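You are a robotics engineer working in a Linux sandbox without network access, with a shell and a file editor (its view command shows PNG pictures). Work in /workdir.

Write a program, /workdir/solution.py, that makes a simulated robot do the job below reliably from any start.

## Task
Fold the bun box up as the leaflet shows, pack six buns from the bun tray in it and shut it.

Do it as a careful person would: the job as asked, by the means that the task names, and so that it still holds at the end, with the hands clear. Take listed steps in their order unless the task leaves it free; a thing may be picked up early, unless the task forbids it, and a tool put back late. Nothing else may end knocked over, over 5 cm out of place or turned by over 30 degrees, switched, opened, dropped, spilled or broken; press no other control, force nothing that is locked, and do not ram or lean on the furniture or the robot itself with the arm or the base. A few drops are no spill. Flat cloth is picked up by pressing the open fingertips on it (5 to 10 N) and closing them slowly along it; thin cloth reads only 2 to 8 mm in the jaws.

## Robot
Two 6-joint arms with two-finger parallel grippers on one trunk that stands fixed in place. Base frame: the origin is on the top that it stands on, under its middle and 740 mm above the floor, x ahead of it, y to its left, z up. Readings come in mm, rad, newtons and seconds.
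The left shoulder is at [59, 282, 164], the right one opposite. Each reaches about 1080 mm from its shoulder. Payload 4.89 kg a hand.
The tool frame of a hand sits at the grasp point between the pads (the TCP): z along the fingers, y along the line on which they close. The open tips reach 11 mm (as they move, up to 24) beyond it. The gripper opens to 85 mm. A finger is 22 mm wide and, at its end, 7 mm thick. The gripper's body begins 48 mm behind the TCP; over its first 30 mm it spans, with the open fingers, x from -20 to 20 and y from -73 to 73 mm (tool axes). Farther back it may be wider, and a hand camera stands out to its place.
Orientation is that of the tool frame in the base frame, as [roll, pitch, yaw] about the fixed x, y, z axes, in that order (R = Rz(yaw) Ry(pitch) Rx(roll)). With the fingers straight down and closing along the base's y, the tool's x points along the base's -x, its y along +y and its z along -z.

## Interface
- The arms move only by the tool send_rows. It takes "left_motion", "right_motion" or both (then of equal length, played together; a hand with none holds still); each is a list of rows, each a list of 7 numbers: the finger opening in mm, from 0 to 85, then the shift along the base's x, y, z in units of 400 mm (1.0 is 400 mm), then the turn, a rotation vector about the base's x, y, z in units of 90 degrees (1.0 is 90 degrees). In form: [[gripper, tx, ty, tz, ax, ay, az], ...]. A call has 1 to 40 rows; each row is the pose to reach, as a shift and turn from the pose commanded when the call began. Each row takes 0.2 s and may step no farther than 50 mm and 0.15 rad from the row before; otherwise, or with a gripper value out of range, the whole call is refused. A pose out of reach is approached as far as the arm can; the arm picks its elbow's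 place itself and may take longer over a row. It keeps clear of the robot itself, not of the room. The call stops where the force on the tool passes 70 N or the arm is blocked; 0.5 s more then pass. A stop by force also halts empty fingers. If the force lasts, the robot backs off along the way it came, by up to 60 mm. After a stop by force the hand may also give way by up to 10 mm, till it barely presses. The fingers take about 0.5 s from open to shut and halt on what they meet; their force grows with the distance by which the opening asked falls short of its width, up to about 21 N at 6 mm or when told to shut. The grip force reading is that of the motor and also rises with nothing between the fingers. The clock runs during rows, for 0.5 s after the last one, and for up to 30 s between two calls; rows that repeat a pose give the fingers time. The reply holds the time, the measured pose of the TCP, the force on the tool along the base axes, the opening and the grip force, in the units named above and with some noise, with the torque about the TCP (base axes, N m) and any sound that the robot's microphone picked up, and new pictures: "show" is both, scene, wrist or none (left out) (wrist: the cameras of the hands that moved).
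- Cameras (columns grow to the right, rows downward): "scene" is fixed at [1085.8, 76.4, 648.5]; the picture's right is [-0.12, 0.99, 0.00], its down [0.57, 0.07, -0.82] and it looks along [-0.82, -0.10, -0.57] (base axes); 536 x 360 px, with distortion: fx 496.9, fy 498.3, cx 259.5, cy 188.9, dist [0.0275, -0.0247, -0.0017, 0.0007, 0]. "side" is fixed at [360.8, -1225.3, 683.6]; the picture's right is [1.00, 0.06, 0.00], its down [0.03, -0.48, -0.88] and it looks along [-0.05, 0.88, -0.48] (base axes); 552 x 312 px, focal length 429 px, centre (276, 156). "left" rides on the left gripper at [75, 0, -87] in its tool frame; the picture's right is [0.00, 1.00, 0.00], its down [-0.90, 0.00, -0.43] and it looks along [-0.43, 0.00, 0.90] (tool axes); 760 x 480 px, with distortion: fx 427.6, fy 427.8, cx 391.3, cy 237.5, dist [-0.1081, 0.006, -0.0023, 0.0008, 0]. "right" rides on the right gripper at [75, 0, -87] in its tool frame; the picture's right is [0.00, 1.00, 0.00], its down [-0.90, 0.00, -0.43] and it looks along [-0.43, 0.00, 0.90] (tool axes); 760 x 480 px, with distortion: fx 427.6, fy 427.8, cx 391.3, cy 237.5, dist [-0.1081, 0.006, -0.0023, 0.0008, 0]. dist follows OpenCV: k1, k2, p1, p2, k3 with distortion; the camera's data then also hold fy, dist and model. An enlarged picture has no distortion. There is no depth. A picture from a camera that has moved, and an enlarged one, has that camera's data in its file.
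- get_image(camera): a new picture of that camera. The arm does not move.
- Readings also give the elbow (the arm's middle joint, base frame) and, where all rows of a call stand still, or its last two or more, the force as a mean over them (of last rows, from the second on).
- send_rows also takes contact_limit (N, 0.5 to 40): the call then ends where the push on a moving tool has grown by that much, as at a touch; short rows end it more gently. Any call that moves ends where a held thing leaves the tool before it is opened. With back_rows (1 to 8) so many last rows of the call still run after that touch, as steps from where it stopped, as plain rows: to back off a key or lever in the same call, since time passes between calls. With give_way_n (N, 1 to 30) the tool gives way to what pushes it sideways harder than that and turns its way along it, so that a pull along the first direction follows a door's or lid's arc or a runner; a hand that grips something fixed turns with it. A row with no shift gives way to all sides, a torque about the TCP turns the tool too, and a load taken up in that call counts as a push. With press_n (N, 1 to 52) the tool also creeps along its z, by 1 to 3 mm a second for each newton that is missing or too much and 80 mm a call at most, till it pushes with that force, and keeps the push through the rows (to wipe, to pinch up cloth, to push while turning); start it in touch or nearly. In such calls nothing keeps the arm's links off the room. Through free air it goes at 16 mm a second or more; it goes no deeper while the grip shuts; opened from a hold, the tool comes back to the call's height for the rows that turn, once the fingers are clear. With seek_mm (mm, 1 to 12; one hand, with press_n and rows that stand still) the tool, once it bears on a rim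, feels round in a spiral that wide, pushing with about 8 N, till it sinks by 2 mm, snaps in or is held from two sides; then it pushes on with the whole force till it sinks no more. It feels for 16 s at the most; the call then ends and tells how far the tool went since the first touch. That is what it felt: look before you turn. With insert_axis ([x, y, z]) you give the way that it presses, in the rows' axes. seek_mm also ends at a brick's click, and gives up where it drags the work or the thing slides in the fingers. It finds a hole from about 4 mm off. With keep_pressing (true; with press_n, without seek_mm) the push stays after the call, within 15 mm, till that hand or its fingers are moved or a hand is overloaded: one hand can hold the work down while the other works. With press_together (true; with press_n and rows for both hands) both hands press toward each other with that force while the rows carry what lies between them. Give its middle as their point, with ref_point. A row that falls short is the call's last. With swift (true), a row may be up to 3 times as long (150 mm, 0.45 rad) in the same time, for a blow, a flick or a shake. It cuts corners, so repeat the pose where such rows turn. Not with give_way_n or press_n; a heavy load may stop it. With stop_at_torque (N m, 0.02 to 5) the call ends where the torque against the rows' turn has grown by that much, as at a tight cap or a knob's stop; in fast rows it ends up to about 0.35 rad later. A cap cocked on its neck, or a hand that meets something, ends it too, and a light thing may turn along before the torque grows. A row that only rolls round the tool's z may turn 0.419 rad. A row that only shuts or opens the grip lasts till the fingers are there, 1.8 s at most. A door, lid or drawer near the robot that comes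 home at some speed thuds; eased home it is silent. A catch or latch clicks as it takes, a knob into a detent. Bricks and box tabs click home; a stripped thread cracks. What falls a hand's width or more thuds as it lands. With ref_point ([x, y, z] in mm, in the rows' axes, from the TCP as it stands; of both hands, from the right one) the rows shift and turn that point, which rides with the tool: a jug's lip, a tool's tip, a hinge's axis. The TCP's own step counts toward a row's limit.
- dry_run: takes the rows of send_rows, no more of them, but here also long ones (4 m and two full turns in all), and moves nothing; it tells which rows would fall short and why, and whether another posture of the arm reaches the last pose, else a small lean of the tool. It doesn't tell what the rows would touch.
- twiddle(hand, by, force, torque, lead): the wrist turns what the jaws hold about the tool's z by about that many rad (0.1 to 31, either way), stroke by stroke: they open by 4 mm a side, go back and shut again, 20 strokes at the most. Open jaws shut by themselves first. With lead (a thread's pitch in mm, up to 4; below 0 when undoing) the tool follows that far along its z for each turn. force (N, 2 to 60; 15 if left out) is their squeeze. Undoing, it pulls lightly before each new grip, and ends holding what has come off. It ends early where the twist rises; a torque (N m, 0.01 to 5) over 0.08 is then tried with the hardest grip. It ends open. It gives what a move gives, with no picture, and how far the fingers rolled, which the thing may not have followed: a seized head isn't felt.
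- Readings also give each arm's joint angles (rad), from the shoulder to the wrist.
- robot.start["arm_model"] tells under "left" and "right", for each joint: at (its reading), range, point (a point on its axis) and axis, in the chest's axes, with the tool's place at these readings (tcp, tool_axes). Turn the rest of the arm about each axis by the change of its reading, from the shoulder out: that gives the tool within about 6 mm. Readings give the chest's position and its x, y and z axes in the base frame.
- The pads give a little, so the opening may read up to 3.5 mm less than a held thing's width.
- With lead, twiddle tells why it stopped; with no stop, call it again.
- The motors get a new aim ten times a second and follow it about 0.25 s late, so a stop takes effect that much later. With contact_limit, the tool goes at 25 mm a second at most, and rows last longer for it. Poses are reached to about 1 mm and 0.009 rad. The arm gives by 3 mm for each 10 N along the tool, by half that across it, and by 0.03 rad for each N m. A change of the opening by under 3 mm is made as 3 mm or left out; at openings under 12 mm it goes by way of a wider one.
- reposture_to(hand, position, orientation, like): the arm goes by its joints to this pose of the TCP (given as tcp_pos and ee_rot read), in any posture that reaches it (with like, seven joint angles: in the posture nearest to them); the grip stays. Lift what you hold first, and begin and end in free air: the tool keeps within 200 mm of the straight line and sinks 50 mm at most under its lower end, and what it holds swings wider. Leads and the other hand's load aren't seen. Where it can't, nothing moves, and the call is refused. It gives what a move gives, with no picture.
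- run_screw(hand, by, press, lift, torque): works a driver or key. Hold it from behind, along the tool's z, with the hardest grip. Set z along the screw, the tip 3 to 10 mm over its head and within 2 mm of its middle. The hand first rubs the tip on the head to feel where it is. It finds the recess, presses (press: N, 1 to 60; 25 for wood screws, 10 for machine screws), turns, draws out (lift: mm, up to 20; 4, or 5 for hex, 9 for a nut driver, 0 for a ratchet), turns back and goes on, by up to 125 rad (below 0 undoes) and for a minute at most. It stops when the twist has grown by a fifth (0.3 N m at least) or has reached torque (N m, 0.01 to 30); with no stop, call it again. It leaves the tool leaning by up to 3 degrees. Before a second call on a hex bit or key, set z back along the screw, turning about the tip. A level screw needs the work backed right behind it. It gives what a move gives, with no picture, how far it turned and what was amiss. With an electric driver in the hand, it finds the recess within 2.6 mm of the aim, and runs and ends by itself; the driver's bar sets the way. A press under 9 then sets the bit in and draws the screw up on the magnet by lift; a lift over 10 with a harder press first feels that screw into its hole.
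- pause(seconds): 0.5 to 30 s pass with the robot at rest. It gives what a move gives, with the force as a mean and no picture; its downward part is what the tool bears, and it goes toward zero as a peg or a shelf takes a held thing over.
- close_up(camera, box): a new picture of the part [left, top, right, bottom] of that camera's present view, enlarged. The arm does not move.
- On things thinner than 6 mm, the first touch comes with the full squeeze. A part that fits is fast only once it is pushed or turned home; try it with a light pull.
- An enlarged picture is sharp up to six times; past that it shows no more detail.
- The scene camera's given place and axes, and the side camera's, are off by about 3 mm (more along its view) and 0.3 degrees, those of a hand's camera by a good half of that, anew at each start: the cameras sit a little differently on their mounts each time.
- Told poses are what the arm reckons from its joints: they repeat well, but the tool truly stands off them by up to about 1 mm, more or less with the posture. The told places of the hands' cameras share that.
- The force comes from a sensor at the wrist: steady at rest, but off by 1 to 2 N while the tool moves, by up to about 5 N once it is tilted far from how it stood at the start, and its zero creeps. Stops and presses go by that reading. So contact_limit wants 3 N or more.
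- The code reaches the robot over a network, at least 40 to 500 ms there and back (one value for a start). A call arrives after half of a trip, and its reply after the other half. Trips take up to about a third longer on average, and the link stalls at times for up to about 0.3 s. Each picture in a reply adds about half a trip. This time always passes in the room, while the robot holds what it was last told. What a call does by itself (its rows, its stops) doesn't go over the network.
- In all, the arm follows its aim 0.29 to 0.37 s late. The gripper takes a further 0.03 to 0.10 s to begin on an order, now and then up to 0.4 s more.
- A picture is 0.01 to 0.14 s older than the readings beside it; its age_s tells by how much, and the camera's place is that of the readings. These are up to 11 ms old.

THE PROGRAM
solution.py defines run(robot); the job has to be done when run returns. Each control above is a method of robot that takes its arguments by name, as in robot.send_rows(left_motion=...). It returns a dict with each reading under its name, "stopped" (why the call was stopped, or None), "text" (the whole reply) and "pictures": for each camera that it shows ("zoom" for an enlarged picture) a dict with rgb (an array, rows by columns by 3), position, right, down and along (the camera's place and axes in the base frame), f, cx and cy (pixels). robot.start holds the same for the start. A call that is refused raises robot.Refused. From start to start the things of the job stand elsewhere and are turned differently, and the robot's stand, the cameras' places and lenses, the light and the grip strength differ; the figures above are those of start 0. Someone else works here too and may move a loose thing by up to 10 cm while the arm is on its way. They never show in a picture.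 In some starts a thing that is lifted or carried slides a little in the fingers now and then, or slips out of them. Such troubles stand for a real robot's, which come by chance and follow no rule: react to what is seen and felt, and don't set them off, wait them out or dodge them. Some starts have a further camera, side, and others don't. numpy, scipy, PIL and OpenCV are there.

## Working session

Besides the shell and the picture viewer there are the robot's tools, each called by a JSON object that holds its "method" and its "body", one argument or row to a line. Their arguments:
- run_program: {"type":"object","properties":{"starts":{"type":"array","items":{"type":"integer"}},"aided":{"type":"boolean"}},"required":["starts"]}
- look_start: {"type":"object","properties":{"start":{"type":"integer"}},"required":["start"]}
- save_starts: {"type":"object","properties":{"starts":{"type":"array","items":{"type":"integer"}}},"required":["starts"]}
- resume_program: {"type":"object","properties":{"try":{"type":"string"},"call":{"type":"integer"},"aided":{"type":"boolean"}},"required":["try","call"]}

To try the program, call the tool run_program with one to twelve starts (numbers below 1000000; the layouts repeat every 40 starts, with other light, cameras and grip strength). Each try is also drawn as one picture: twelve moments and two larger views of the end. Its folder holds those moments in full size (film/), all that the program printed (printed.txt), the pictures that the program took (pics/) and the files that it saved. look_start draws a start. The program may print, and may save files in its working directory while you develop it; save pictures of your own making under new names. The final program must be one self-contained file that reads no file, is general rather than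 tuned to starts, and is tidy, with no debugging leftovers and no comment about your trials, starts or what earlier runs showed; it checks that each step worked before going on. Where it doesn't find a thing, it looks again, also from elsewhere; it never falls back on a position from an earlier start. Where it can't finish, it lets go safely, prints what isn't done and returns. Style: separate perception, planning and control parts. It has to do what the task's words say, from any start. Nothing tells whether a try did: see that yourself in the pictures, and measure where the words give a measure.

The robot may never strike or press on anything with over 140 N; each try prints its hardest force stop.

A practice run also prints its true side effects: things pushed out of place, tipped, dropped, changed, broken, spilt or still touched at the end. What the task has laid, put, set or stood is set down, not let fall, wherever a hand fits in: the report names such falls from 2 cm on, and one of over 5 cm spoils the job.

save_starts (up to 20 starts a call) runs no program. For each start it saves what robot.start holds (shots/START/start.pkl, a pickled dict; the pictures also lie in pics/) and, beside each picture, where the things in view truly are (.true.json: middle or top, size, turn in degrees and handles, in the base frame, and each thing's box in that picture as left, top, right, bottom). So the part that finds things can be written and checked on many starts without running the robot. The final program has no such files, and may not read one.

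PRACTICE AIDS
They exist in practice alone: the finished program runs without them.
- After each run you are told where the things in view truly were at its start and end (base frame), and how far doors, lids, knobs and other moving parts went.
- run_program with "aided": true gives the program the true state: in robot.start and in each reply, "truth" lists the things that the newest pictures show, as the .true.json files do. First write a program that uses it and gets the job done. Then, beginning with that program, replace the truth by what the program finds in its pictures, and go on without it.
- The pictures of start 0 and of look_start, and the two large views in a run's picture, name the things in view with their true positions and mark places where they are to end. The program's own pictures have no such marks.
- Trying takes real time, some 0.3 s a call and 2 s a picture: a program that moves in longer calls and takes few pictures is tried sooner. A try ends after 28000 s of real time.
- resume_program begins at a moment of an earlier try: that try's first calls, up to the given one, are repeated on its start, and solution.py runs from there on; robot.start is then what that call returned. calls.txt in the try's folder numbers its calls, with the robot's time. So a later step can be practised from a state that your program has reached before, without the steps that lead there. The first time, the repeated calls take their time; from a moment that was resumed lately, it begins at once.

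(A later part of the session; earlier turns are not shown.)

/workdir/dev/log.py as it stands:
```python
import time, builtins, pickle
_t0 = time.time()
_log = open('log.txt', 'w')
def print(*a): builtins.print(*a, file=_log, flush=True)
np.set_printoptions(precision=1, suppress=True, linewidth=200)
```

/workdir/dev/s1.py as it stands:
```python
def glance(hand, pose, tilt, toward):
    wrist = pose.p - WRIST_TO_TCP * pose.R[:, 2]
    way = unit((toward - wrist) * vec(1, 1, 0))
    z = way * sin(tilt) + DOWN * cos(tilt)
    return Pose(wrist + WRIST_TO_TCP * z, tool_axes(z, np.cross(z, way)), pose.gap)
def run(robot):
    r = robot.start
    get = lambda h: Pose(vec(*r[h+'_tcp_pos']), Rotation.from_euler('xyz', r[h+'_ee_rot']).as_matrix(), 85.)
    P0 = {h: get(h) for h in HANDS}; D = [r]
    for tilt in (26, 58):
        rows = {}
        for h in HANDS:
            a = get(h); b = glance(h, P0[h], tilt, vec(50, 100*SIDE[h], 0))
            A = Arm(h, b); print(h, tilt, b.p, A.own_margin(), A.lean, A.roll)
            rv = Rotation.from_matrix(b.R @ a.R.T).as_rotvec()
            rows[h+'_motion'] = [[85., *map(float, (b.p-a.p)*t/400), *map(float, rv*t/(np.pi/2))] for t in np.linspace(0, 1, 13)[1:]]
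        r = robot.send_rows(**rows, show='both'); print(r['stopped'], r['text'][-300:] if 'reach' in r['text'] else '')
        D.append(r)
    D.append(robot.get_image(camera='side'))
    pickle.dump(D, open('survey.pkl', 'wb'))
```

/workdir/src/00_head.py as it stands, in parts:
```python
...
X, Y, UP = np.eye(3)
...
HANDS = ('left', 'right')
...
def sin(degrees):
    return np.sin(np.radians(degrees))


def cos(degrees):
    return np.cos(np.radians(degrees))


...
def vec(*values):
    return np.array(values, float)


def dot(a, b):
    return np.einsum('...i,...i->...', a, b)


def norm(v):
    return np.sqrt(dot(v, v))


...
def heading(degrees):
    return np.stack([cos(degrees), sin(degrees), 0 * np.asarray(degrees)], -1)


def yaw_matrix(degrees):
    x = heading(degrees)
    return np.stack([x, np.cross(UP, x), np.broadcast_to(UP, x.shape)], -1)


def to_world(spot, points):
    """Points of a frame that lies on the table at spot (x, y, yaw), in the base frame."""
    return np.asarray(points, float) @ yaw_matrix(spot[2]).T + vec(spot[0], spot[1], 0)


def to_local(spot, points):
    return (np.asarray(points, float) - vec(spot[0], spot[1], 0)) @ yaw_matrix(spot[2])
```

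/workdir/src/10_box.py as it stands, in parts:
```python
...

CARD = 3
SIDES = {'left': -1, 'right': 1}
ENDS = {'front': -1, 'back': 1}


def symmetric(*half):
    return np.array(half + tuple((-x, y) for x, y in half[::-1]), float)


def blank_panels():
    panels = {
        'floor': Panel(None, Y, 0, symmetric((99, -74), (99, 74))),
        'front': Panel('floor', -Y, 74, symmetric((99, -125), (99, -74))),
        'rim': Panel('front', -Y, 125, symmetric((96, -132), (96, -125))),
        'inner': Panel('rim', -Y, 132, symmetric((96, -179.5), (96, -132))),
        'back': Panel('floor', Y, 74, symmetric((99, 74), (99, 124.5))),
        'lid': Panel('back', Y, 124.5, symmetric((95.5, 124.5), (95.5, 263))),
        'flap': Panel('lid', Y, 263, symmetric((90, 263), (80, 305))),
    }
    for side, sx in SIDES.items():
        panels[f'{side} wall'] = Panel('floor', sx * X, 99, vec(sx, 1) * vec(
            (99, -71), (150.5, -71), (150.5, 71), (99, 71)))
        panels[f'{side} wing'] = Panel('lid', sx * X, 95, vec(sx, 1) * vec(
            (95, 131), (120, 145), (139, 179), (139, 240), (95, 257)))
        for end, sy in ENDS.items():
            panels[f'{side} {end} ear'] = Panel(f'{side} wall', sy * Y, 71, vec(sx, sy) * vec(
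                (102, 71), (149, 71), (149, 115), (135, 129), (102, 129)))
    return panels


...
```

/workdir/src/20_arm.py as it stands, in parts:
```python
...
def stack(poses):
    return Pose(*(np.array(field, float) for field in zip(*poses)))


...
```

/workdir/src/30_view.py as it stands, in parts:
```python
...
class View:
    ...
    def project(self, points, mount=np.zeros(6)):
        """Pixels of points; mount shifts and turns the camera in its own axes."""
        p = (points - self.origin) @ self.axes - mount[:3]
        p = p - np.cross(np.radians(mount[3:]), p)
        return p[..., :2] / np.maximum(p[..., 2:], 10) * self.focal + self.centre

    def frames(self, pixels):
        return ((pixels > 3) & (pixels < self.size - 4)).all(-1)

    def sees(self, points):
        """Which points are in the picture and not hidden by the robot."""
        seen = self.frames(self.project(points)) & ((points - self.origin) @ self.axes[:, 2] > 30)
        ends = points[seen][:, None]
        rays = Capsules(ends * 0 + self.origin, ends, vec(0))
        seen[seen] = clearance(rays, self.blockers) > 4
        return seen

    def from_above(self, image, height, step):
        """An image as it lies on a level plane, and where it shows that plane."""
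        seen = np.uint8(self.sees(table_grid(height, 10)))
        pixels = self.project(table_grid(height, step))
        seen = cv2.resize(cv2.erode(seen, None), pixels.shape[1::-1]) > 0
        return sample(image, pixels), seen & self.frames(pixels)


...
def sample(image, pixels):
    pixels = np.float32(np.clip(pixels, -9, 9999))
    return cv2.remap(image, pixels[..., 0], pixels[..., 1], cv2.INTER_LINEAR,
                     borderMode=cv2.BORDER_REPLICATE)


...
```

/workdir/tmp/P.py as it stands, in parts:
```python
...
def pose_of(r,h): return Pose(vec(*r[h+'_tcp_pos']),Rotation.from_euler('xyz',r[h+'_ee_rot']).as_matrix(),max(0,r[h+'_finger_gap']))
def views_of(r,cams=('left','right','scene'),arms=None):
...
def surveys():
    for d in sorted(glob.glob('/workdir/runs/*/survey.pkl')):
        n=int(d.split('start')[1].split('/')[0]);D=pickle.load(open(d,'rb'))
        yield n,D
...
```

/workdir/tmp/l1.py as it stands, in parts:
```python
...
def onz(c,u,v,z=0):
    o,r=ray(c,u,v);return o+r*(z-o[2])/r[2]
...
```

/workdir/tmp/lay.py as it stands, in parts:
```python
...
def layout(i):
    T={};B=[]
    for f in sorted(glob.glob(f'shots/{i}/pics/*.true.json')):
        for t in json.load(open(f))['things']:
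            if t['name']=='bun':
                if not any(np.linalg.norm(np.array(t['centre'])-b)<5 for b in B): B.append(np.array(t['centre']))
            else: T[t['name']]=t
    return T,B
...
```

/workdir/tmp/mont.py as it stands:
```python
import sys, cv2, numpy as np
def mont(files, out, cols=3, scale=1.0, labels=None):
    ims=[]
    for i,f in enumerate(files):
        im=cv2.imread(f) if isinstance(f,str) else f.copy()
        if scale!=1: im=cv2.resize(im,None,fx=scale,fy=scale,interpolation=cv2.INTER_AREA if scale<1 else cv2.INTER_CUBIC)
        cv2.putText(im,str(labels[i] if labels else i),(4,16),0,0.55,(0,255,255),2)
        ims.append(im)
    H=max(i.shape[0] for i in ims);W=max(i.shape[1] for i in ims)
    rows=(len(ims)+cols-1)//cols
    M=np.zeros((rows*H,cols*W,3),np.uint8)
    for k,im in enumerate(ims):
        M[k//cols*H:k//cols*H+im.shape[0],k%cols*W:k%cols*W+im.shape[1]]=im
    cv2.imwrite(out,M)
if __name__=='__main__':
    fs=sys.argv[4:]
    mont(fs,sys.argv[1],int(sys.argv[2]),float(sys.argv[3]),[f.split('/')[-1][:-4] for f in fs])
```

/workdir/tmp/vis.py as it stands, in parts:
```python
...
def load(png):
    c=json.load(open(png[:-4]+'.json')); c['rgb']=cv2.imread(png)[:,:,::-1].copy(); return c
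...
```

```bash
cd /workdir && python3 - <<'E'
s=open('src/10_box.py').read()
s=s.replace("symmetric((96, -179.5), (96, -132))","symmetric((94.5, -179.5), (97, -132))").replace("symmetric((96, -132), (96, -125))","symmetric((97, -132), (97, -125))")
s=s.replace("(90, 263), (80, 305)","(90, 263), (78.5, 305.5)").replace("(95, 131), (120, 145), (139, 179), (139, 240), (95, 257)","(95, 130), (120, 147), (138.5, 177), (138.5, 240), (95, 257)")
s=s.replace("(102, 71), (149, 71), (149, 115), (135, 129), (102, 129)","(103, 71), (149, 71), (149, 113), (138, 129.5), (103, 129.5)")
s=s.replace("""CARD = 3
""","""CARD = 3
BUN_RADIUS = 26
TRAY_HALF = vec(100, 145)
TRAY_PLACES = np.array([(x, y, 0) for x in (-45, 45) for y in (-90, 0, 90)], float)
LEAFLET_HALF_WIDTH, LEAFLET_LENGTH, LEAFLET_LEAN = 215, 310, 31
""")
open('src/10_box.py','w').write(s)
E
cat > src/32_room.py <<'E'
def bun_map(views, step):
    """From above: 1 where the views show a bun, -1 where they show none, 0 where none sees."""
    total, count = 0, 0.2
    for view in views:
        brown, seen = view.from_above(view.brown, 20, step)
        total, count = total + np.clip(3 * (brown - 1.3), -1, 1) * seen, count + seen
    return np.float32(total / count)


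def bun_scores(views, step):
    """From above: up to 1 where a bun-coloured disc of a bun's size lies."""
    span = np.arange(-14, 15) * step
    radius = np.hypot(*np.meshgrid(span, span))
    disc, ring = radius < BUN_RADIUS - 2, abs(radius - BUN_RADIUS - 10) < 5
    pattern = 0.6 * disc / disc.sum() - 0.4 * ring / ring.sum()
    return cv2.filter2D(bun_map(views, step), -1, pattern)


def search_tray(views):
    """The tray's spot, from the pattern of its buns, and how clearly each bun shows."""
    step, best = 4, (-np.inf,)
    scores = bun_scores(views, step)
    for yaw in range(0, 180, 2):
        shifts = np.int_(np.round(to_world((0, 0, yaw), TRAY_PLACES)[:, :2] / step))
        each = np.array([np.roll(scores, -shift, (0, 1)) for shift in shifts])
        total = np.maximum(each, 0).sum(0)
        i, j = np.unravel_index(total.argmax(), total.shape)
        best = max(best, (total[i, j], i, j, yaw, list(each[:, i, j])))
    return vec(*(TABLE_LOW + (vec(*best[1:3]) + 0.5) * step), best[3]), vec(*best[4])


def find_buns(views, least=0.45):
    """The places of all buns that the views show."""
    step, buns = 3, []
    scores = bun_scores(views, step)
    while scores.max() > least:
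        i, j = np.unravel_index(scores.argmax(), scores.shape)
        buns.append(vec(*(TABLE_LOW + (vec(i, j) + 0.5) * step), 0))
        cv2.circle(scores, (int(j), int(i)), 14, -1, -1)
    return buns


# The middles of the leaflet's pictures, and of the white between them: across and up the board.
LEAFLET_PICTURES = [(u, v) for u in (-150, -50, 52, 153) for v in (135, 226)] + [
    (-148, 50), (-25, 47), (130, 45)]
LEAFLET_WHITE = [(u, v) for u in (-197, -101, 1, 103, 197) for v in (110, 185, 262)] + [
    (-88, 25), (-85, 75), (60, 25), (60, 65), (193, 45), (0, 292), (100, 292)]


def on_leaflet(points):
    u, v = np.transpose(points)
    return np.stack([u, v * sin(LEAFLET_LEAN), v * cos(LEAFLET_LEAN)], -1)


def search_leaflet(views, box):
    """The spot of the leaflet's foot, somewhere beyond the box's lid, and how well it matches."""
    marks = on_leaflet(LEAFLET_PICTURES + LEAFLET_WHITE)
    pictures = len(LEAFLET_PICTURES)
    browns = [cv2.GaussianBlur(np.clip(view.brown, 0, 1), (0, 0), 2) for view in views]

    def scores(spots):
        points = dot(yaw_matrix(spots[:, 2])[:, None], marks[:, None]) + (spots * vec(1, 1, 0))[:, None]
        total = 0
        for view, brown in zip(views, browns):
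            pixels = view.project(points)
            seen, value = view.frames(pixels), sample(brown, pixels)
            means = [(value * seen)[:, part].sum(1) / (seen[:, part].sum(1) + 1e-6)
                     for part in (slice(pictures), slice(pictures, None))]
            facing = dot(view.origin - spots * vec(1, 1, 0), heading(spots[:, 2] - 90)) > -150
            total = total + (means[0] - means[1]) * facing * np.minimum(
                seen[:, :pictures].sum(1), seen[:, pictures:].sum(1) / 2)
        return total

    grid = np.array(list(itertools.product(range(-500, 501, 20), range(200, 801, 20), [0])))
    spots = np.vstack([to_world(box, grid) + (box[2] + yaw) * UP for yaw in range(-60, 61, 5)])
    for size in (1, 0.4, 0.15):
        found = np.concatenate([scores(part) for part in np.array_split(spots, 4)])
        best = spots[np.argsort(-found)[:12]]
        spots = (best[:, None] + size * vec(10, 10, 2.5) * list(
            itertools.product((-1, 0, 1), repeat=3))).reshape(-1, 3)
    return best[0], found.max()


def search_table_edge(views, facing, on_table):
    """The table's front edge: the line that all views show at the same place at the table's height.

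    Gives its direction, its offset toward the wall and how clearly it shows.
    """
    step, best = 2, (-np.inf,)
    maps = [view.from_above(view.light, 0, step) for view in views]
    along = np.arange(-500, 700, 8)
    for yaw in facing + np.arange(-25, 25, 0.5):
        nearest = np.min(on_table @ heading(yaw + 90))
        offsets = nearest + np.arange(-320, 20, 2)
        points = along[:, None] * heading(yaw) + offsets[:, None, None] * heading(yaw + 90)
        cells = ((points[..., :2] - TABLE_LOW) / step - 0.5)[..., ::-1]
        total = 0
        for light, seen in maps:
            light, seen = sample(light, cells), sample(np.uint8(seen), cells)
            seen = seen[4:] * seen[:-4]
            contrast = cv2.blur((light[3:-1] - light[1:-3]) * seen, (9, 1))
            contrast = np.minimum(abs(contrast) / 0.06, 1)
            total = total + ((contrast - 0.45) * seen).sum(1)
        best = max(best, (total.max(), yaw, offsets[2 + total.argmax()]))
    return best[1], best[2], best[0]
E
cat > tmp/t3.py <<'E'
from P import *
tiles=[]
for n,D in surveys():
    t=time.time();V=views_of(D[0])+views_of(D[1],HANDS)+views_of(D[2])
    T,B=layout(n%40);b=T['bun box'];tr=vec(*b['centre'][:2],b['yaw'])
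    tray,sc=search_tray(V);t1=time.time();buns=find_buns(V);t2=time.time()
    lf,ls=search_leaflet(V,tr);t3=time.time()
    on=np.vstack([to_world(tr,[[0,0,0]]),to_world(tray,TRAY_PLACES),[[60,420,0],[60,-420,0],[0,0,0]]])
    yaw,off,es=search_table_edge(V,lf[2],on);t4=time.time()
    print(n,'tray',tray,np.round(tray[:2]-np.mean(B,0)[:2]),np.round(sc.min(),2),len(buns),'leaf',lf,round(ls,1),'edge',round(yaw,1),round(off),round(es),'foot depth',round(lf[:2]@heading(yaw+90)[:2]-off),np.diff([t,t1,t2,t3,t4]))
    v=V[-3] if V[-3].name=='scene' else [v for v in V if v.name=='scene'][-1];im=v.rgb[:,:,::-1].copy()
    for p in v.project(to_world(lf,on_leaflet(LEAFLET_PICTURES))): cv2.circle(im,tuple(np.int32(p)),3,(0,255,0),-1)
    for p in v.project(np.arange(-500,700,40)[:,None]*heading(yaw)+off*heading(yaw+90)): cv2.circle(im,tuple(np.int32(p)),2,(0,0,255),-1)
    for p in buns: cv2.circle(im,tuple(np.int32(v.project(p+20*UP))),3,(255,0,0),-1)
    tiles.append(im)
from mont import mont
mont(tiles,'/workdir/tmp/a.png',4,.8)
E
python3 tmp/t3.py
```

```text
40 tray [430. 114.  18.] [-1. -2.] 0.74 6 leaf [-86.4  88.3  45.5] 15.4 edge 45.0 -437 132 foot depth 561 [1.2 0.6 1.8 2.9]
41 tray [230.  98. 150.] [ 1. -1.] 0.73 6 leaf [-115.8  106.5   43. ] 17.0 edge 45.0 -385 173 foot depth 543 [1.2 0.6 1.6 1.9]
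42 tray [322. 242.  64.] [ 0. -6.] 0.73 6 leaf [-90.1 -27.   91. ] 11.0 edge 90.0 -533 200 foot depth 623 [1.1 0.5 1.5 1.9]
43 tray [402. 118. 156.] [5. 3.] 0.71 6 leaf [-185.3  171.3   48. ] 13.5 edge 45.0 -383 92 foot depth 636 [1.  0.5 1.4 2.1]
44 tray [402.  86.  66.] [ 3. -0.] 0.73 6 leaf [-165.2  126.    69.5] 13.9 edge 45.5 -439 164 foot depth 645 [0.9 0.5 1.6 1.8]
45 tray [334.  90. 164.] [-0. -4.] 0.75 6 leaf [-198.2  133.4   38.5] 12.1 edge 45.0 -589 81 foot depth 824 [0.8 0.4 1.5 2.1]
57 tray [134. 210.  72.] [-11.  12.] 0.38 6 leaf [-127.7  -73.7   79.5] 12.8 edge 90.0 -434 175 foot depth 561 [0.8 0.4 1.5 2. ]
58 tray [350. 250.  18.] [-1. -1.] 0.72 6 leaf [-111.3 -118.2   83. ] 9.2 edge 90.0 -533 269 foot depth 644 [1.  0.5 1.3 1.6]
62 tray [358. 534.  26.] [-4. -6.] 0.7 6 leaf [-83.1  86.4  89.5] 14.3 edge 90.0 -580 229 foot depth 663 [0.9 0.4 1.3 1.9]
65 tray [ 382. -494.   80.] [0. 1.] 0.76 6 leaf [512.8 -71.4 -53. ] 16.5 edge -44.5 -338 168 foot depth 646 [0.8 0.4 1.2 1.7]
76 tray [178. 218.  98.] [ 4. -7.] 0.44 6 leaf [-176.3 -164.3   94.5] 17.3 edge 90.0 -433 129 foot depth 610 [0.9 0.5 1.3 2. ]
77 tray [ 190. -186.   98.] [ 2. -3.] 0.65 6 leaf [449.3  77.1 -85.5] 15.2 edge -90.5 -128 19 foot depth 577 [0.8 0.4 1.2 1.5]
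```

View /workdir/tmp/a.png

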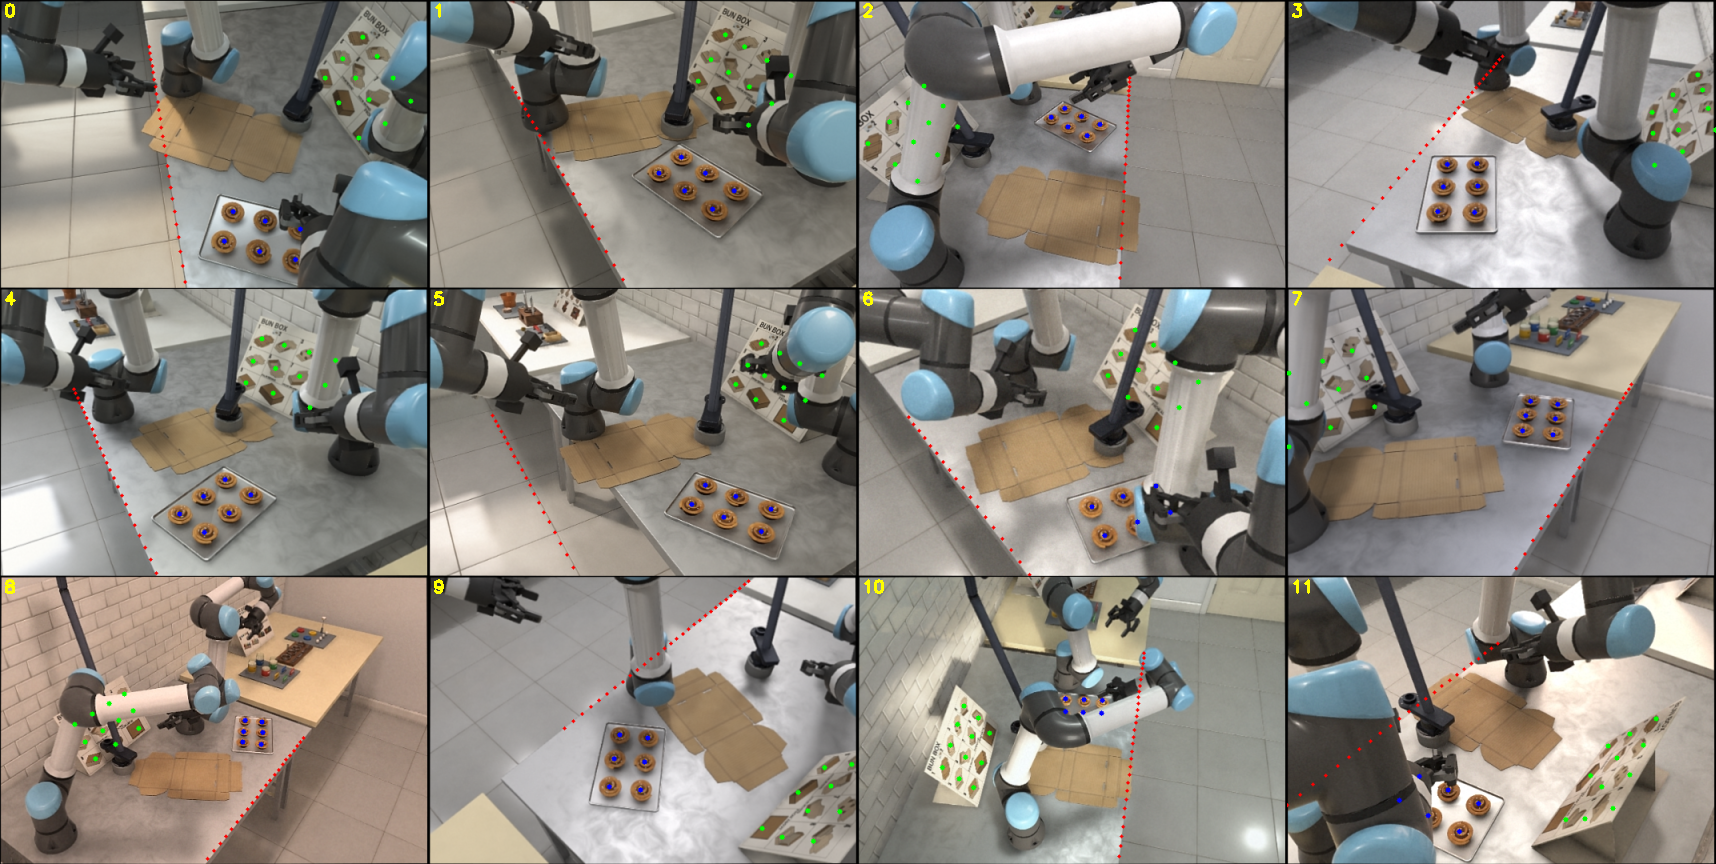

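```bash
cd /workdir && cat > tmp/t4.py <<'E'
from P import *
from mont import mont
tiles=[]
for n,D in surveys():
    if n not in(45,77,43): continue
    V=views_of(D[0])+views_of(D[1],HANDS)+views_of(D[2],HANDS)
    for v in V:
        l,s=v.from_above(v.rgb,0,4);l[~s]=0;tiles.append(l[::-1,::-1,::-1][50:300,50:350].copy())
mont(tiles,'/workdir/tmp/a.png',7,.85)
E
python3 tmp/t4.py
```

```text
(no output)
```

View /workdir/tmp/a.png

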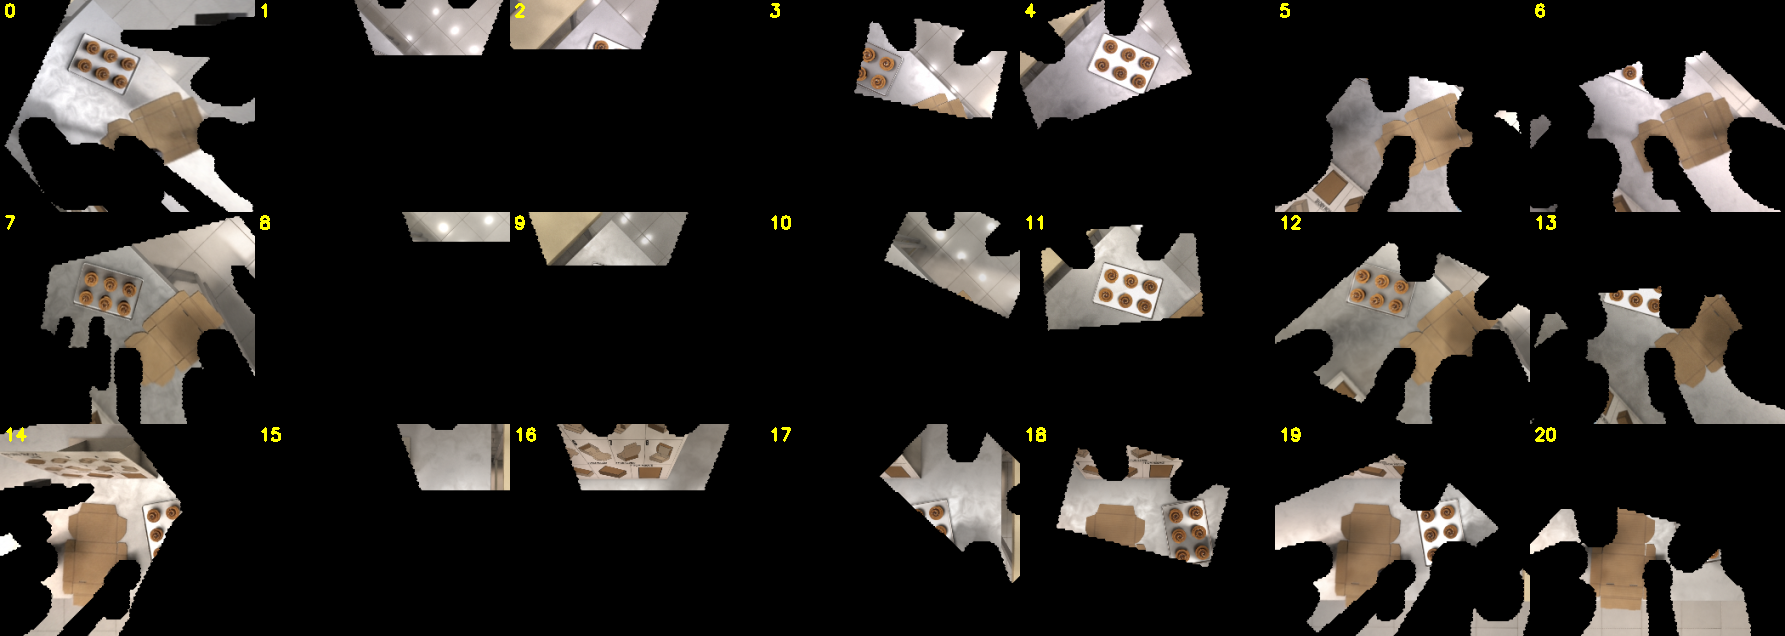

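```bash
cd /workdir && python3 - <<'E'
s=open('src/32_room.py').read()
i=s.index('def search_table_edge')
s=s[:i]+'''def search_table_edge(views, leaflet, on_table):
    """The table's front edge: the line that the views agree on at the table's height.

    Gives a spot on the edge with y toward the wall, and how clearly the edge shows.
    """
    step, best = 2, (-np.inf, None)
    maps = []
    for view in views:
        light, seen = view.from_above(view.light, 0, step)
        brown = view.from_above(view.brown, 0, step)[0]
        bare = cv2.erode(np.uint8(seen & (brown < 0.6)), np.ones((7, 7)))
        maps.append(np.dstack([light / 0.06, brown / 0.15, bare]).astype(np.float32))
    along = np.arange(-700, 700, 8)
    for yaw in leaflet[2] + np.arange(-32, 32, 0.5):
        inward = heading(yaw + 90)
        foot = leaflet[:2] @ inward[:2]
        offsets = np.arange(foot - 720, min(foot - 480, np.min(on_table @ inward)), 2)
        if len(offsets) < 5:
            continue
        points = along[:, None] * heading(yaw) + offsets[:, None, None] * inward
        cells = ((points[..., :2] - TABLE_LOW) / step - 0.5)[..., ::-1]
        total = 0
        for view, image in zip(views, maps):
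            strip = sample(image, cells)
            bare = strip[1:-1, :, 2] * np.all(cells[1:-1] > 0, -1)
            contrast = norm(cv2.blur((strip[2:] - strip[:-2])[..., :2], (9, 1)))
            votes = ((np.minimum(contrast, 1) - 0.4) * bare).sum(1)
            total = total + cv2.dilate(votes, np.ones(1 + 2 * int(view.error))).ravel()
        best = max(best, (total.max(), (*(offsets[1 + total.argmax()] * inward[:2]), yaw)))
    return vec(*best[1]), best[0]
'''
open('src/32_room.py','w').write(s)
s=open('tmp/t3.py').read()
s=s.replace("yaw,off,es=search_table_edge(V,lf[2],on)","e,es=search_table_edge(V[1:],lf,on);yaw=e[2];off=e[:2]@heading(yaw+90)[:2]").replace("[[60,420,0],[60,-420,0],[0,0,0]]","[[0,0,0]]")
open('tmp/t3.py','w').write(s)
E
python3 tmp/t3.py | sed 's/tray.*leaf//'
```

```text
40  [-86.4  88.3  45.5] 15.4 edge 45.0 -435 164 foot depth 558 [1.1 0.5 1.6 3.1]
41  [-115.8  106.5   43. ] 17.0 edge 45.0 -387 170 foot depth 544 [0.9 0.5 1.6 2.9]
42  [-90.1 -27.   91. ] 11.0 edge 90.0 -534 146 foot depth 624 [0.9 0.4 1.5 2.6]
43  [-185.3  171.3   48. ] 13.5 edge 45.0 -388 130 foot depth 640 [0.8 0.4 1.2 2.1]
44  [-165.2  126.    69.5] 13.9 edge 45.0 -436 171 foot depth 642 [0.7 0.4 1.1 2.1]
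45  [-198.2  133.4   38.5] 12.1 edge 45.0 -384 101 foot depth 618 [1.  0.5 1.3 2.9]
57  [-127.7  -73.7   79.5] 12.8 edge 90.0 -432 261 foot depth 560 [0.9 0.5 1.3 3.1]
58  [-111.3 -118.2   83. ] 9.2 edge 90.0 -533 219 foot depth 644 [1.  0.5 1.4 2.7]
62  [-83.1  86.4  89.5] 14.3 edge 90.0 -581 184 foot depth 664 [0.9 0.5 1.3 2.3]
65  [512.8 -71.4 -53. ] 16.5 edge -45.0 -338 165 foot depth 650 [0.8 0.5 1.4 3. ]
76  [-176.3 -164.3   94.5] 17.3 edge 90.0 -434 155 foot depth 610 [1.1 0.6 1.6 2.9]
77  [449.3  77.1 -85.5] 15.2 edge -90.0 -129 39 foot depth 578 [0.9 0.5 1.6 3.5]
```

```bash
cd /workdir && cat > tmp/l2.py <<'E'
exec(open('tmp/l1.py').read().split("L=load")[0])
R=load(d+'000_right.png');print(onz(R,390,345),onz(R,600,350),onz(R,372,100))
S=load('runs/043_start65/pics/002_left.png');print([onz(S,*p)@[.7071,.7071,0] for p in((722,130),(722,300))])
E
python3 tmp/l2.py; ./mk src/00_head.py dev/log.py src/20_arm.py dev/s1.py
```

```text
[ 751.01520306 -487.13402465    0.        ] [ 7.64720475e+02 -2.14688342e+02  5.68434189e-14] [ 457.0581159  -503.41660363    0.        ]
[np.float64(555.959720041718), np.float64(550.9363685422871)]
```

```bash
cd /workdir
cat > tmp/t5.py <<'E'
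from P import *
W={};S={n%40:D for n,D in surveys()}
for i in range(40):
    st=pickle.load(open(f'/workdir/shots/{i}/start.pkl','rb'))
    V=views_of(st,('left','right','scene','side'))
    if i in S: V+=views_of(S[i][1],HANDS)+views_of(S[i][2],HANDS)
    T,B=layout(i);b=T['bun box'];tr=vec(*b['centre'][:2],b['yaw'])
    tray,sc=search_tray(V);lf,ls=search_leaflet(V,tr)
    on=np.vstack([to_world(tr,[[0,0,0]]),to_world(tray,TRAY_PLACES),[[0,0,0]]])
    e,es=search_table_edge(V,lf,on)
    err=max(np.min(norm(to_world(tray,TRAY_PLACES)[:,:2]-q[:2])) for q in B)
    print(i,'tray',tray,round(err),'leaf',lf,round(ls),'edge',e[2],round(e[:2]@heading(e[2]+90)[:2]),round(es),'foot',np.round(to_local(e,[*lf[:2],0])[1]),'box',to_local(e,[*tr[:2],0])[1].round(),'rbase',to_local(e,[60,-420,0])[1].round())
    W[i]=dict(box=tr,tray=tray,leaflet=lf,edge=e,start={h:tuple(pose_of(st,h)) for h in HANDS})
pickle.dump(W,open('/workdir/tmp/worlds.pkl','wb'))
E
python3 tmp/t5.py
```

```text
0 tray [430. 114.  18.] 2 leaf [-86.9  92.8  45.5] 15 edge 45.0 -437 227 foot 564.0 box 139.0 rbase 98.0
1 tray [230.  94. 150.] 7 leaf [-105.3  105.5   44.5] 15 edge 45.5 -387 178 foot 536.0 box 215.0 rbase 50.0
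2 tray [322. 246.  62.] 4 leaf [-83.2 -50.   83. ] 12 edge 90.0 -535 157 foot 618.0 box 137.0 rbase 475.0
3 tray [398. 114. 156.] 3 leaf [-189.3  173.3   46.5] 15 edge 45.0 -384 222 foot 640.0 box 196.0 rbase 44.0
4 tray [398.  86.  66.] 2 leaf [-151.2  130.    62. ] 12 edge 45.0 -433 251 foot 632.0 box 287.0 rbase 94.0
5 tray [334.  94. 164.] 2 leaf [-197.1  138.6   39.5] 12 edge 45.0 -385 183 foot 622.0 box 105.0 rbase 45.0
6 tray [246. 206. 108.] 6 leaf [-93.4  31.6  94.5] 10 edge 90.5 -487 174 foot 580.0 box 153.0 rbase 431.0
7 tray [486. 170. 172.] 16 leaf [-139.   103.3   34.5] 9 edge 45.5 -442 211 foot 614.0 box 243.0 rbase 105.0
8 tray [270. 170.  80.] 6 leaf [-124.3 -106.8   84. ] 9 edge 90.5 -537 191 foot 662.0 box 162.0 rbase 480.0
9 tray [390.  98. 156.] 12 leaf [-231.7  180.1   49.5] 6 edge 44.5 -427 169 foot 718.0 box 257.0 rbase 85.0
10 tray [318.  86.  60.] 9 leaf [-176.1   77.6   54.5] 11 edge 45.5 -440 174 foot 620.0 box 215.0 rbase 103.0
11 tray [362.  30. 156.] 7 leaf [-175.6  122.7   48.5] 7 edge 45.0 -449 184 foot 660.0 box 265.0 rbase 110.0
12 tray [346. 134. 108.] 14 leaf [-177.7  112.4   45.5] 10 edge 45.5 -436 193 foot 642.0 box 200.0 rbase 99.0
13 tray [406.  70. 110.] 5 leaf [-198.7  -21.7   42. ] 9 edge 45.0 -433 203 foot 558.0 box 226.0 rbase 93.0
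14 tray [350.  74.  32.] 4 leaf [-184.3   34.8   40.5] 9 edge 44.5 -438 126 foot 592.0 box 145.0 rbase 96.0
15 tray [310.  82.   4.] 6 leaf [-266.2   66.8   30.5] 9 edge 45.0 -415 158 foot 650.0 box 230.0 rbase 75.0
16 tray [274.  82. 138.] 7 leaf [-177.2  169.    42. ] 10 edge 45.5 -389 112 foot 634.0 box 228.0 rbase 52.0
17 tray [130. 206.  70.] 8 leaf [-128.8  -73.8   79. ] 9 edge 90.0 -431 258 foot 560.0 box 227.0 rbase 371.0
18 tray [350. 250.  18.] 2 leaf [-100.7  -26.2   80.5] 9 edge 90.0 -531 305 foot 632.0 box 324.0 rbase 471.0
19 tray [370. 126. 108.] 2 leaf [-173.1  139.    54.5] 6 edge 45.0 -437 194 foot 658.0 box 212.0 rbase 98.0
20 tray [286.  54. 170.] 14 leaf [-269.2  -47.1   37. ] 10 edge 45.5 -437 152 foot 596.0 box 192.0 rbase 100.0
21 tray [478. 142. 162.] 8 leaf [-154.9   83.9   65.5] 11 edge 45.0 -431 133 foot 600.0 box 133.0 rbase 92.0
22 tray [362. 534.  26.] 7 leaf [-82.8  83.3  89.5] 15 edge 90.0 -581 205 foot 664.0 box 270.0 rbase 521.0
23 tray [458. 142.  58.] 17 leaf [-114.8  139.6   66. ] 7 edge 45.5 -440 115 foot 620.0 box 155.0 rbase 103.0
24 tray [358. 130. 100.] 22 leaf [-120.    95.9   39.5] 8 edge 45.5 -441 150 foot 594.0 box 247.0 rbase 104.0
25 tray [ 378. -494.   80.] 4 leaf [503.8 -63.6 -54. ] 21 edge -45.0 -341 191 foot 652.0 box 310.0 rbase 86.0
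26 tray [386.  66. 136.] 9 leaf [-245.9    1.9   35. ] 9 edge 45.0 -433 188 foot 608.0 box 225.0 rbase 93.0
27 tray [430. 210. 112.] 6 leaf [-190.4  126.2   55.5] 11 edge 45.0 -380 93 foot 604.0 box 226.0 rbase 41.0
28 tray [354. 126.   6.] 3 leaf [-188.3   57.7   43. ] 9 edge 45.0 -432 185 foot 606.0 box 260.0 rbase 93.0
29 tray [262. 238.  10.] 7 leaf [-67.6 -29.1  96.5] 5 edge 90.0 -532 235 foot 600.0 box 260.0 rbase 472.0
30 tray [438. 178. 158.] 5 leaf [-158.4   99.8   64.5] 7 edge 45.5 -439 179 foot 622.0 box 199.0 rbase 102.0
31 tray [334. 106. 166.] 4 leaf [-178.8  178.9   54. ] 7 edge 45.0 -449 145 foot 702.0 box 171.0 rbase 110.0
32 tray [306. 122.  10.] 7 leaf [-185.  173.   57.] 8 edge 45.0 -383 96 foot 636.0 box 142.0 rbase 43.0
33 tray [362.  86. 122.] 5 leaf [-179.8   84.7   56. ] 8 edge 45.0 -387 146 foot 574.0 box 197.0 rbase 48.0
34 tray [350.  46. 128.] 11 leaf [-185.1  146.    55. ] 5 edge 45.0 -386 81 foot 620.0 box 117.0 rbase 46.0
35 tray [266. 202.  12.] 8 leaf [-130.  -169.5   86.5] 9 edge 90.0 -442 161 foot 572.0 box 236.0 rbase 382.0
36 tray [174. 226.  96.] 2 leaf [-170.3 -173.6   88.5] 11 edge 90.0 -432 245 foot 602.0 box 170.0 rbase 372.0
37 tray [ 190. -186.  100.] 5 leaf [434.2  58.1 -93. ] 18 edge -90.0 -134 98 foot 568.0 box 147.0 rbase 194.0
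38 tray [422. 138.  68.] 6 leaf [-123.3  107.6   40.5] 8 edge 45.5 -437 164 foot 600.0 box 229.0 rbase 99.0
39 tray [382. 130.  76.] 9 leaf [-203.3  124.8   53.5] 8 edge 45.5 -392 125 foot 624.0 box 133.0 rbase 54.0
```

```bash
cd /workdir && tail -32 runs/020*/log.txt | cut -c1-230 | head -26; sed -n 58,70p runs/020*/calls.txt | tr '\n' ';'; echo; cut -c1-260 runs/022*/log.txt; head -8 runs/023*/log.txt | cut -c1-260
```

```text
[204|315] table l p[534.6 -92.6  21.2] err [ 0.6 -0.  -0.3] 0.1deg F[-0.8, 0.4, 0.4] O[-6.3, -2.8, 24.0] gap 0.0/26.7  
[207|320] edge l p[524.4 -92.6  21.3] err [5.8 0.3 0.1] 0.0deg F[1.2, 0.2, 0.3] O[-6.1, -2.9, 23.9] gap 0.0/26.2 stopped in row 8 (left hand): the force on the tool changed by as much as was asked; the c 
   edge found -2.5690514409619127 -2.8000000000000007
y0 2.5690514409618856
[210|328] A45 l p[491.3 -93.4  97.6] err [ 0.1 -0.1 -0.7] 0.5deg F[0.9, 0.8, -1.4] O[-5.7, -2.6, 23.6] gap 0.0/26.5  
   T  ([338.0, -96.0, 2.0], 91.0, 0) {'inner wall': 8.2, 'left back ear': 85.2, 'wall top': 9.4, 'left side': 90.9, 'front wall': 37.9, 'left front ear': 87.6, 'right back ear': 86.8}
[213|333] A90 l p[417.7 -94.2 128.4] err [-0.   0.4 -0.4] 0.4deg F[1.4, 0.5, 0.5] O[-5.2, -2.1, 23.6] gap 0.0/25.8  
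   T  ([338.0, -96.0, 2.0], 91.0, 0) {'inner wall': 6.9, 'left back ear': 85.2, 'left side': 90.8, 'wall top': 7.6, 'front wall': 83.8, 'left front ear': 89.3, 'right back ear': 86.8}
[215|337] B45 l p[382.1 -95.2 113.7] err [-0.   0.   0.8] 0.5deg F[2.3, 0.8, 2.8] O[-5.5, -2.1, 23.4] gap 0.0/26.2  
   T  ([338.0, -96.0, 1.0], 91.0, 0) {'inner wall': 13.7, 'left back ear': 85.2, 'wall top': 31.1, 'left side': 90.8, 'front wall': 90.5, 'left front ear': 90.1, 'right back ear': 86.8}
[217|342] B80 l p[370.  -95.1  90.2] err [1.  0.4 3.8] 0.9deg F[3.6, 3.1, 10.2] O[-7.4, -2.0, 24.6] gap 0.0/26.3  
   T  ([338.0, -96.0, 1.0], 91.0, 0) {'inner wall': 13.2, 'wall top': 62.5, 'left back ear': 85.2, 'left side': 90.8, 'front wall': 90.5, 'back wall': 0.2, 'left front ear': 90.0, 'right front ear': 90.0}
[219|346] open l p[391.  -94.9  84.2] err [-1.   0.2  0.4] 0.6deg F[-1.4, 0.0, 3.0] O[-4.8, -1.7, 25.9] gap 46.4/1.3  
   T  ([338.0, -96.0, 1.0], 91.0, 0) {'inner wall': 10.1, 'wall top': 76.0, 'left back ear': 85.2, 'front wall': 85.1, 'left side': 90.8, 'left front ear': 89.4, 'right front ear': 89.2}
[221|349] down 50 46 l p[388.8 -95.1  74.7] err [0.4 0.  3.3] 0.5deg F[-0.3, 3.6, 9.2] O[-3.2, -0.6, 22.6] gap 46.7/1.8  
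   T  ([338.0, -96.0, 1.0], 91.0, 0) {'inner wall': 9.9, 'wall top': 85.5, 'front wall': 86.2, 'left back ear': 85.2, 'left side': 90.8, 'left front ear': 89.4, 'right front ear': 89.3}
[223|353] down 42 42 l p[393.7 -95.1  73.3] err [ 3.3 -0.   9.3] 1.1deg F[-1.0, 0.6, 5.1] O[-3.6, -0.8, 24.9] gap 42.4/0.5 stopped in row 3 (left hand): the held thing left the tool; the commanded pose is now the  
   T  ([338.0, -96.0, 1.0], 91.0, 0) {'wall top': 89.0, 'inner wall': 6.9, 'front wall': 89.7, 'left back ear': 85.2, 'left side': 90.7, 'left front ear': 89.6, 'right front ear': 89.6}
[224|356] down 34 36 l p[395.  -95.2  75.3] err [ 1.6 -0.2 18.5] 1.4deg F[1.1, -0.3, 2.7] O[-3.4, -0.8, 25.1] gap 35.9/0.0 stopped in row 1 (left hand): the held thing left the tool; the commanded pose is now the  
   T  ([338.0, -96.0, 1.0], 91.0, 0) {'wall top': 87.3, 'inner wall': 6.4, 'front wall': 90.5, 'left back ear': 85.2, 'left side': 90.7, 'left front ear': 90.0, 'right front ear': 90.0}
[226|361] down 28 28 l p[399.1 -95.6  55.7] err [ 1.7 -0.6  4.1] 0.5deg F[5.3, -0.1, 12.1] O[-3.6, -0.8, 25.0] gap 29.6/5.8  
   T  ([338.0, -96.0, 1.0], 91.0, 0) {'wall top': 98.2, 'inner wall': 38.7, 'front wall': 90.5, 'left back ear': 85.2, 'left side': 90.7, 'left front ear': 90.5, 'right front ear': 90.0}
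[228|364] down 24 20 l p[402.6 -95.4  51.1] err [ 1.2 -0.5  3. ] 0.3deg F[3.5, -0.4, 8.8] O[-3.7, -1.0, 25.1] gap 21.7/5.4  
   T  ([338.0, -96.0, 1.0], 91.0, 0) {'wall top': 97.8, 'inner wall': 54.7, 'front wall': 90.5, 'left back ear': 85.2, 'left front ear': 90.1, 'left side': 90.7, 'right front ear': 90.0}
[229|367] down 22 14 l p[404.3 -95.6  51.2] err [-0.1 -0.8  5. ] 0.2deg F[0.2, 1.6, 13.1] O[-3.8, -0.5, 25.1] gap 18.8/20.1  
   T  ([338.0, -96.0, 1.0], 91.0, 0) {'wall top': 97.0, 'inner wall': 61.3, 'front wall': 89.6, 'left back ear': 85.2, 'left front ear': 89.6, 'left side': 90.7, 'right front ear': 89.6}
58 204.5 s send_rows;59 206.7 s send_rows;60 210.4 s send_rows;61 213.1 s send_rows;62 215.3 s send_rows;63 217.2 s send_rows;64 219.2 s send_rows;65 220.9 s send_rows;66 222.7 s send_rows;67 223.7 s send_rows;68 225.9 s send_rows;69 227.8 s send_rows;70 229.0 s send_rows;
   T scene ([338.0, -96.0, 1.0], 91.0, 0) {'inner wall': 10.1, 'wall top': 76.1, 'left back ear': 85.2, 'front wall': 85.1, 'left side': 90.8, 'left front ear': 89.4, 'right front ear': 89.2}
[221|6] -5 l p[393.8 -95.1  77.1] err [ 0.2 -0.1 -0.4] 0.3deg F[-1.0, 1.1, 2.7] O[-3.4, -0.9, 23.0] gap 53.6/0.7  
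   T  ([338.0, -96.0, 1.0], 91.0, 0) {'inner wall': 9.4, 'wall top': 82.5, 'front wall': 85.9, 'left back ear': 85.2, 'left side': 90.8, 'left front ear': 89.4, 'right front ear': 89.3}
[224|11] 45 l p[394.4 -95.5  46.3] err [ 1.  -0.5  1.7] 0.3deg F[-0.5, -0.3, 2.0] O[-3.3, -0.7, 25.1] gap 41.2/1.5 stopped in row 13 (left hand): the held thing left the tool; the commanded pose is now the 
[226|13] 45 l p[394.2 -95.4  46.2] err [ 0.8 -0.4  1.6] 0.4deg F[0.3, -1.6, 4.2] O[-3.8, -0.9, 25.0] gap 41.2/1.4  
   T  ([338.0, -96.0, 1.0], 91.0, 0) {'inner wall': 35.0, 'wall top': 97.2, 'front wall': 88.3, 'left back ear': 85.2, 'left front ear': 89.5, 'left side': 90.8, 'right front ear': 89.9}
[227|16] 62 l p[398.6 -95.   31.6] err [-0.  -0.1  0.8] 0.4deg F[-2.0, -0.1, 3.8] O[-3.5, -0.7, 24.9] gap 31.2/1.5  
   T  ([338.0, -96.0, 1.0], 91.0, 0) {'inner wall': 55.3, 'front wall': 89.7, 'wall top': 97.7, 'left back ear': 85.2, 'left front ear': 89.6, 'right front ear': 89.6, 'left side': 90.8}
[229|19] low l p[400.5 -95.2  30.4] err [-1.  -0.3  1.7] 0.3deg F[-3.0, -0.3, 6.6] O[-3.3, -0.6, 24.9] gap 26.8/3.3  
   T  ([339.0, -96.0, 1.0], 91.0, 0) {'inner wall': 61.0, 'front wall': 89.5, 'wall top': 97.3, 'left back ear': 85.2, 'left front ear': 89.6, 'right front ear': 89.6, 'left side': 90.8}
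[231|23] shut l p[408.6 -94.8  31.3] err [4.6 0.  2.6] 0.6deg F[10.6, 0.6, 4.9] O[-4.0, -0.5, 25.4] gap 9.1/27.8  
   T  ([338.0, -95.0, 1.0], 92.0, 0) {'inner wall': 108.7, 'front wall': 90.4, 'wall top': 71.5, 'left back ear': 85.2, 'left front ear': 89.9, 'right front ear': 89.9, 'left side': 90.8}
[233|27] up7 l p[408.6 -94.8  31.2] err [2.6 0.  0. ] 0.6deg F[5.3, 1.6, 2.2] O[-3.7, -0.3, 25.0] gap 9.1/27.5  
   T  ([338.0, -95.0, 1.0], 92.0, 0) {'inner wall': 108.0, 'front wall': 90.3, 'wall top': 72.2, 'left back ear': 85.2, 'left front ear': 89.8, 'right front ear': 89.8, 'left side': 90.8}
[234|30] down l p[408.8 -94.8  31.2] err [ 0.3 -0.   2.5] 0.4deg F[-1.1, 1.8, 5.9] O[-3.5, -0.2, 25.2] gap 9.1/27.5  
   T  ([338.0, -95.0, 1.0], 92.0, 0) {'inner wall': 107.4, 'front wall': 90.0, 'wall top': 72.8, 'left back ear': 85.2, 'left front ear': 89.6, 'right front ear': 89.6, 'left side': 90.8}
[236|33] open l p[408.9 -94.8  31.3] err [ 0.4 -0.   2.6] 0.4deg F[-0.5, -0.1, -0.1] O[-3.7, -0.3, 25.1] gap 25.3/0.0  
   T  ([338.0, -95.0, 1.0], 92.0, 0) {'inner wall': 101.9, 'front wall': 89.6, 'wall top': 77.1, 'left back ear': 85.2, 'left front ear': 89.6, 'right front ear': 89.6, 'left side': 90.8, 'back wall': 0.2}
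   T scene ([338.0, -95.0, 1.0], 92.0, 0) {'inner wall': 101.8, 'front wall': 89.6, 'wall top': 77.2, 'left back ear': 85.2, 'left front ear': 89.6, 'right front ear': 89.6, 'left side': 90.8, 'back wall': 0.2}
[238|26] lift l p[408.6 -94.7  97.1] err [-0.5  0.  -2.9] 0.0deg F[0.0, 0.0, -0.1] O[-3.6, -0.6, 25.2] gap 25.3/0.1  
[239|28] travel l p[408.5 -92.8  83.6] err [ 0.1 -0.3 -0.4] 0.5deg F[0.0, 0.4, 0.2] O[-3.5, -0.1, 24.7] gap 0.0/25.6  
[241|30] seat l p[408.8 -92.8  77.9] err [ 0.3  0.  -5.7] 0.0deg F[-4.0, 4.7, 18.8] O[-2.9, -0.3, 24.7] gap 0.0/23.7  heard: click, click
   T  ([338.0, -95.0, 1.0], 92.0, 0) {'wall top': 84.2, 'inner wall': 95.0, 'front wall': 89.4, 'left back ear': 85.2, 'left side': 90.8, 'back wall': 0.2, 'right front ear': 89.6, 'left front ear': 89.6}
[243|33] lift l p[403.1  57.1 117.5] err [-0.5 -0.  -7.5] 0.2deg F[-0.5, 0.1, -0.1] O[-3.1, -0.4, 25.1] gap 0.0/25.5  
   T scene ([338.0, -95.0, 1.0], 92.0, 0) {'left back ear': 85.1, 'left side': 90.8, 'back wall': 0.2, 'inner wall': 94.9, 'left front ear': 89.6, 'front wall': 89.5, 'wall top': 84.3, 'right back ear': 86.8}
[244|35] lift r p[ 311.  -128.5  116.5] err [-1.  -0.9 -8.5] 0.3deg F[0.5, 0.6, -0.7] O[-0.3, 0.2, -0.3] gap 0.0/27.2  
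```

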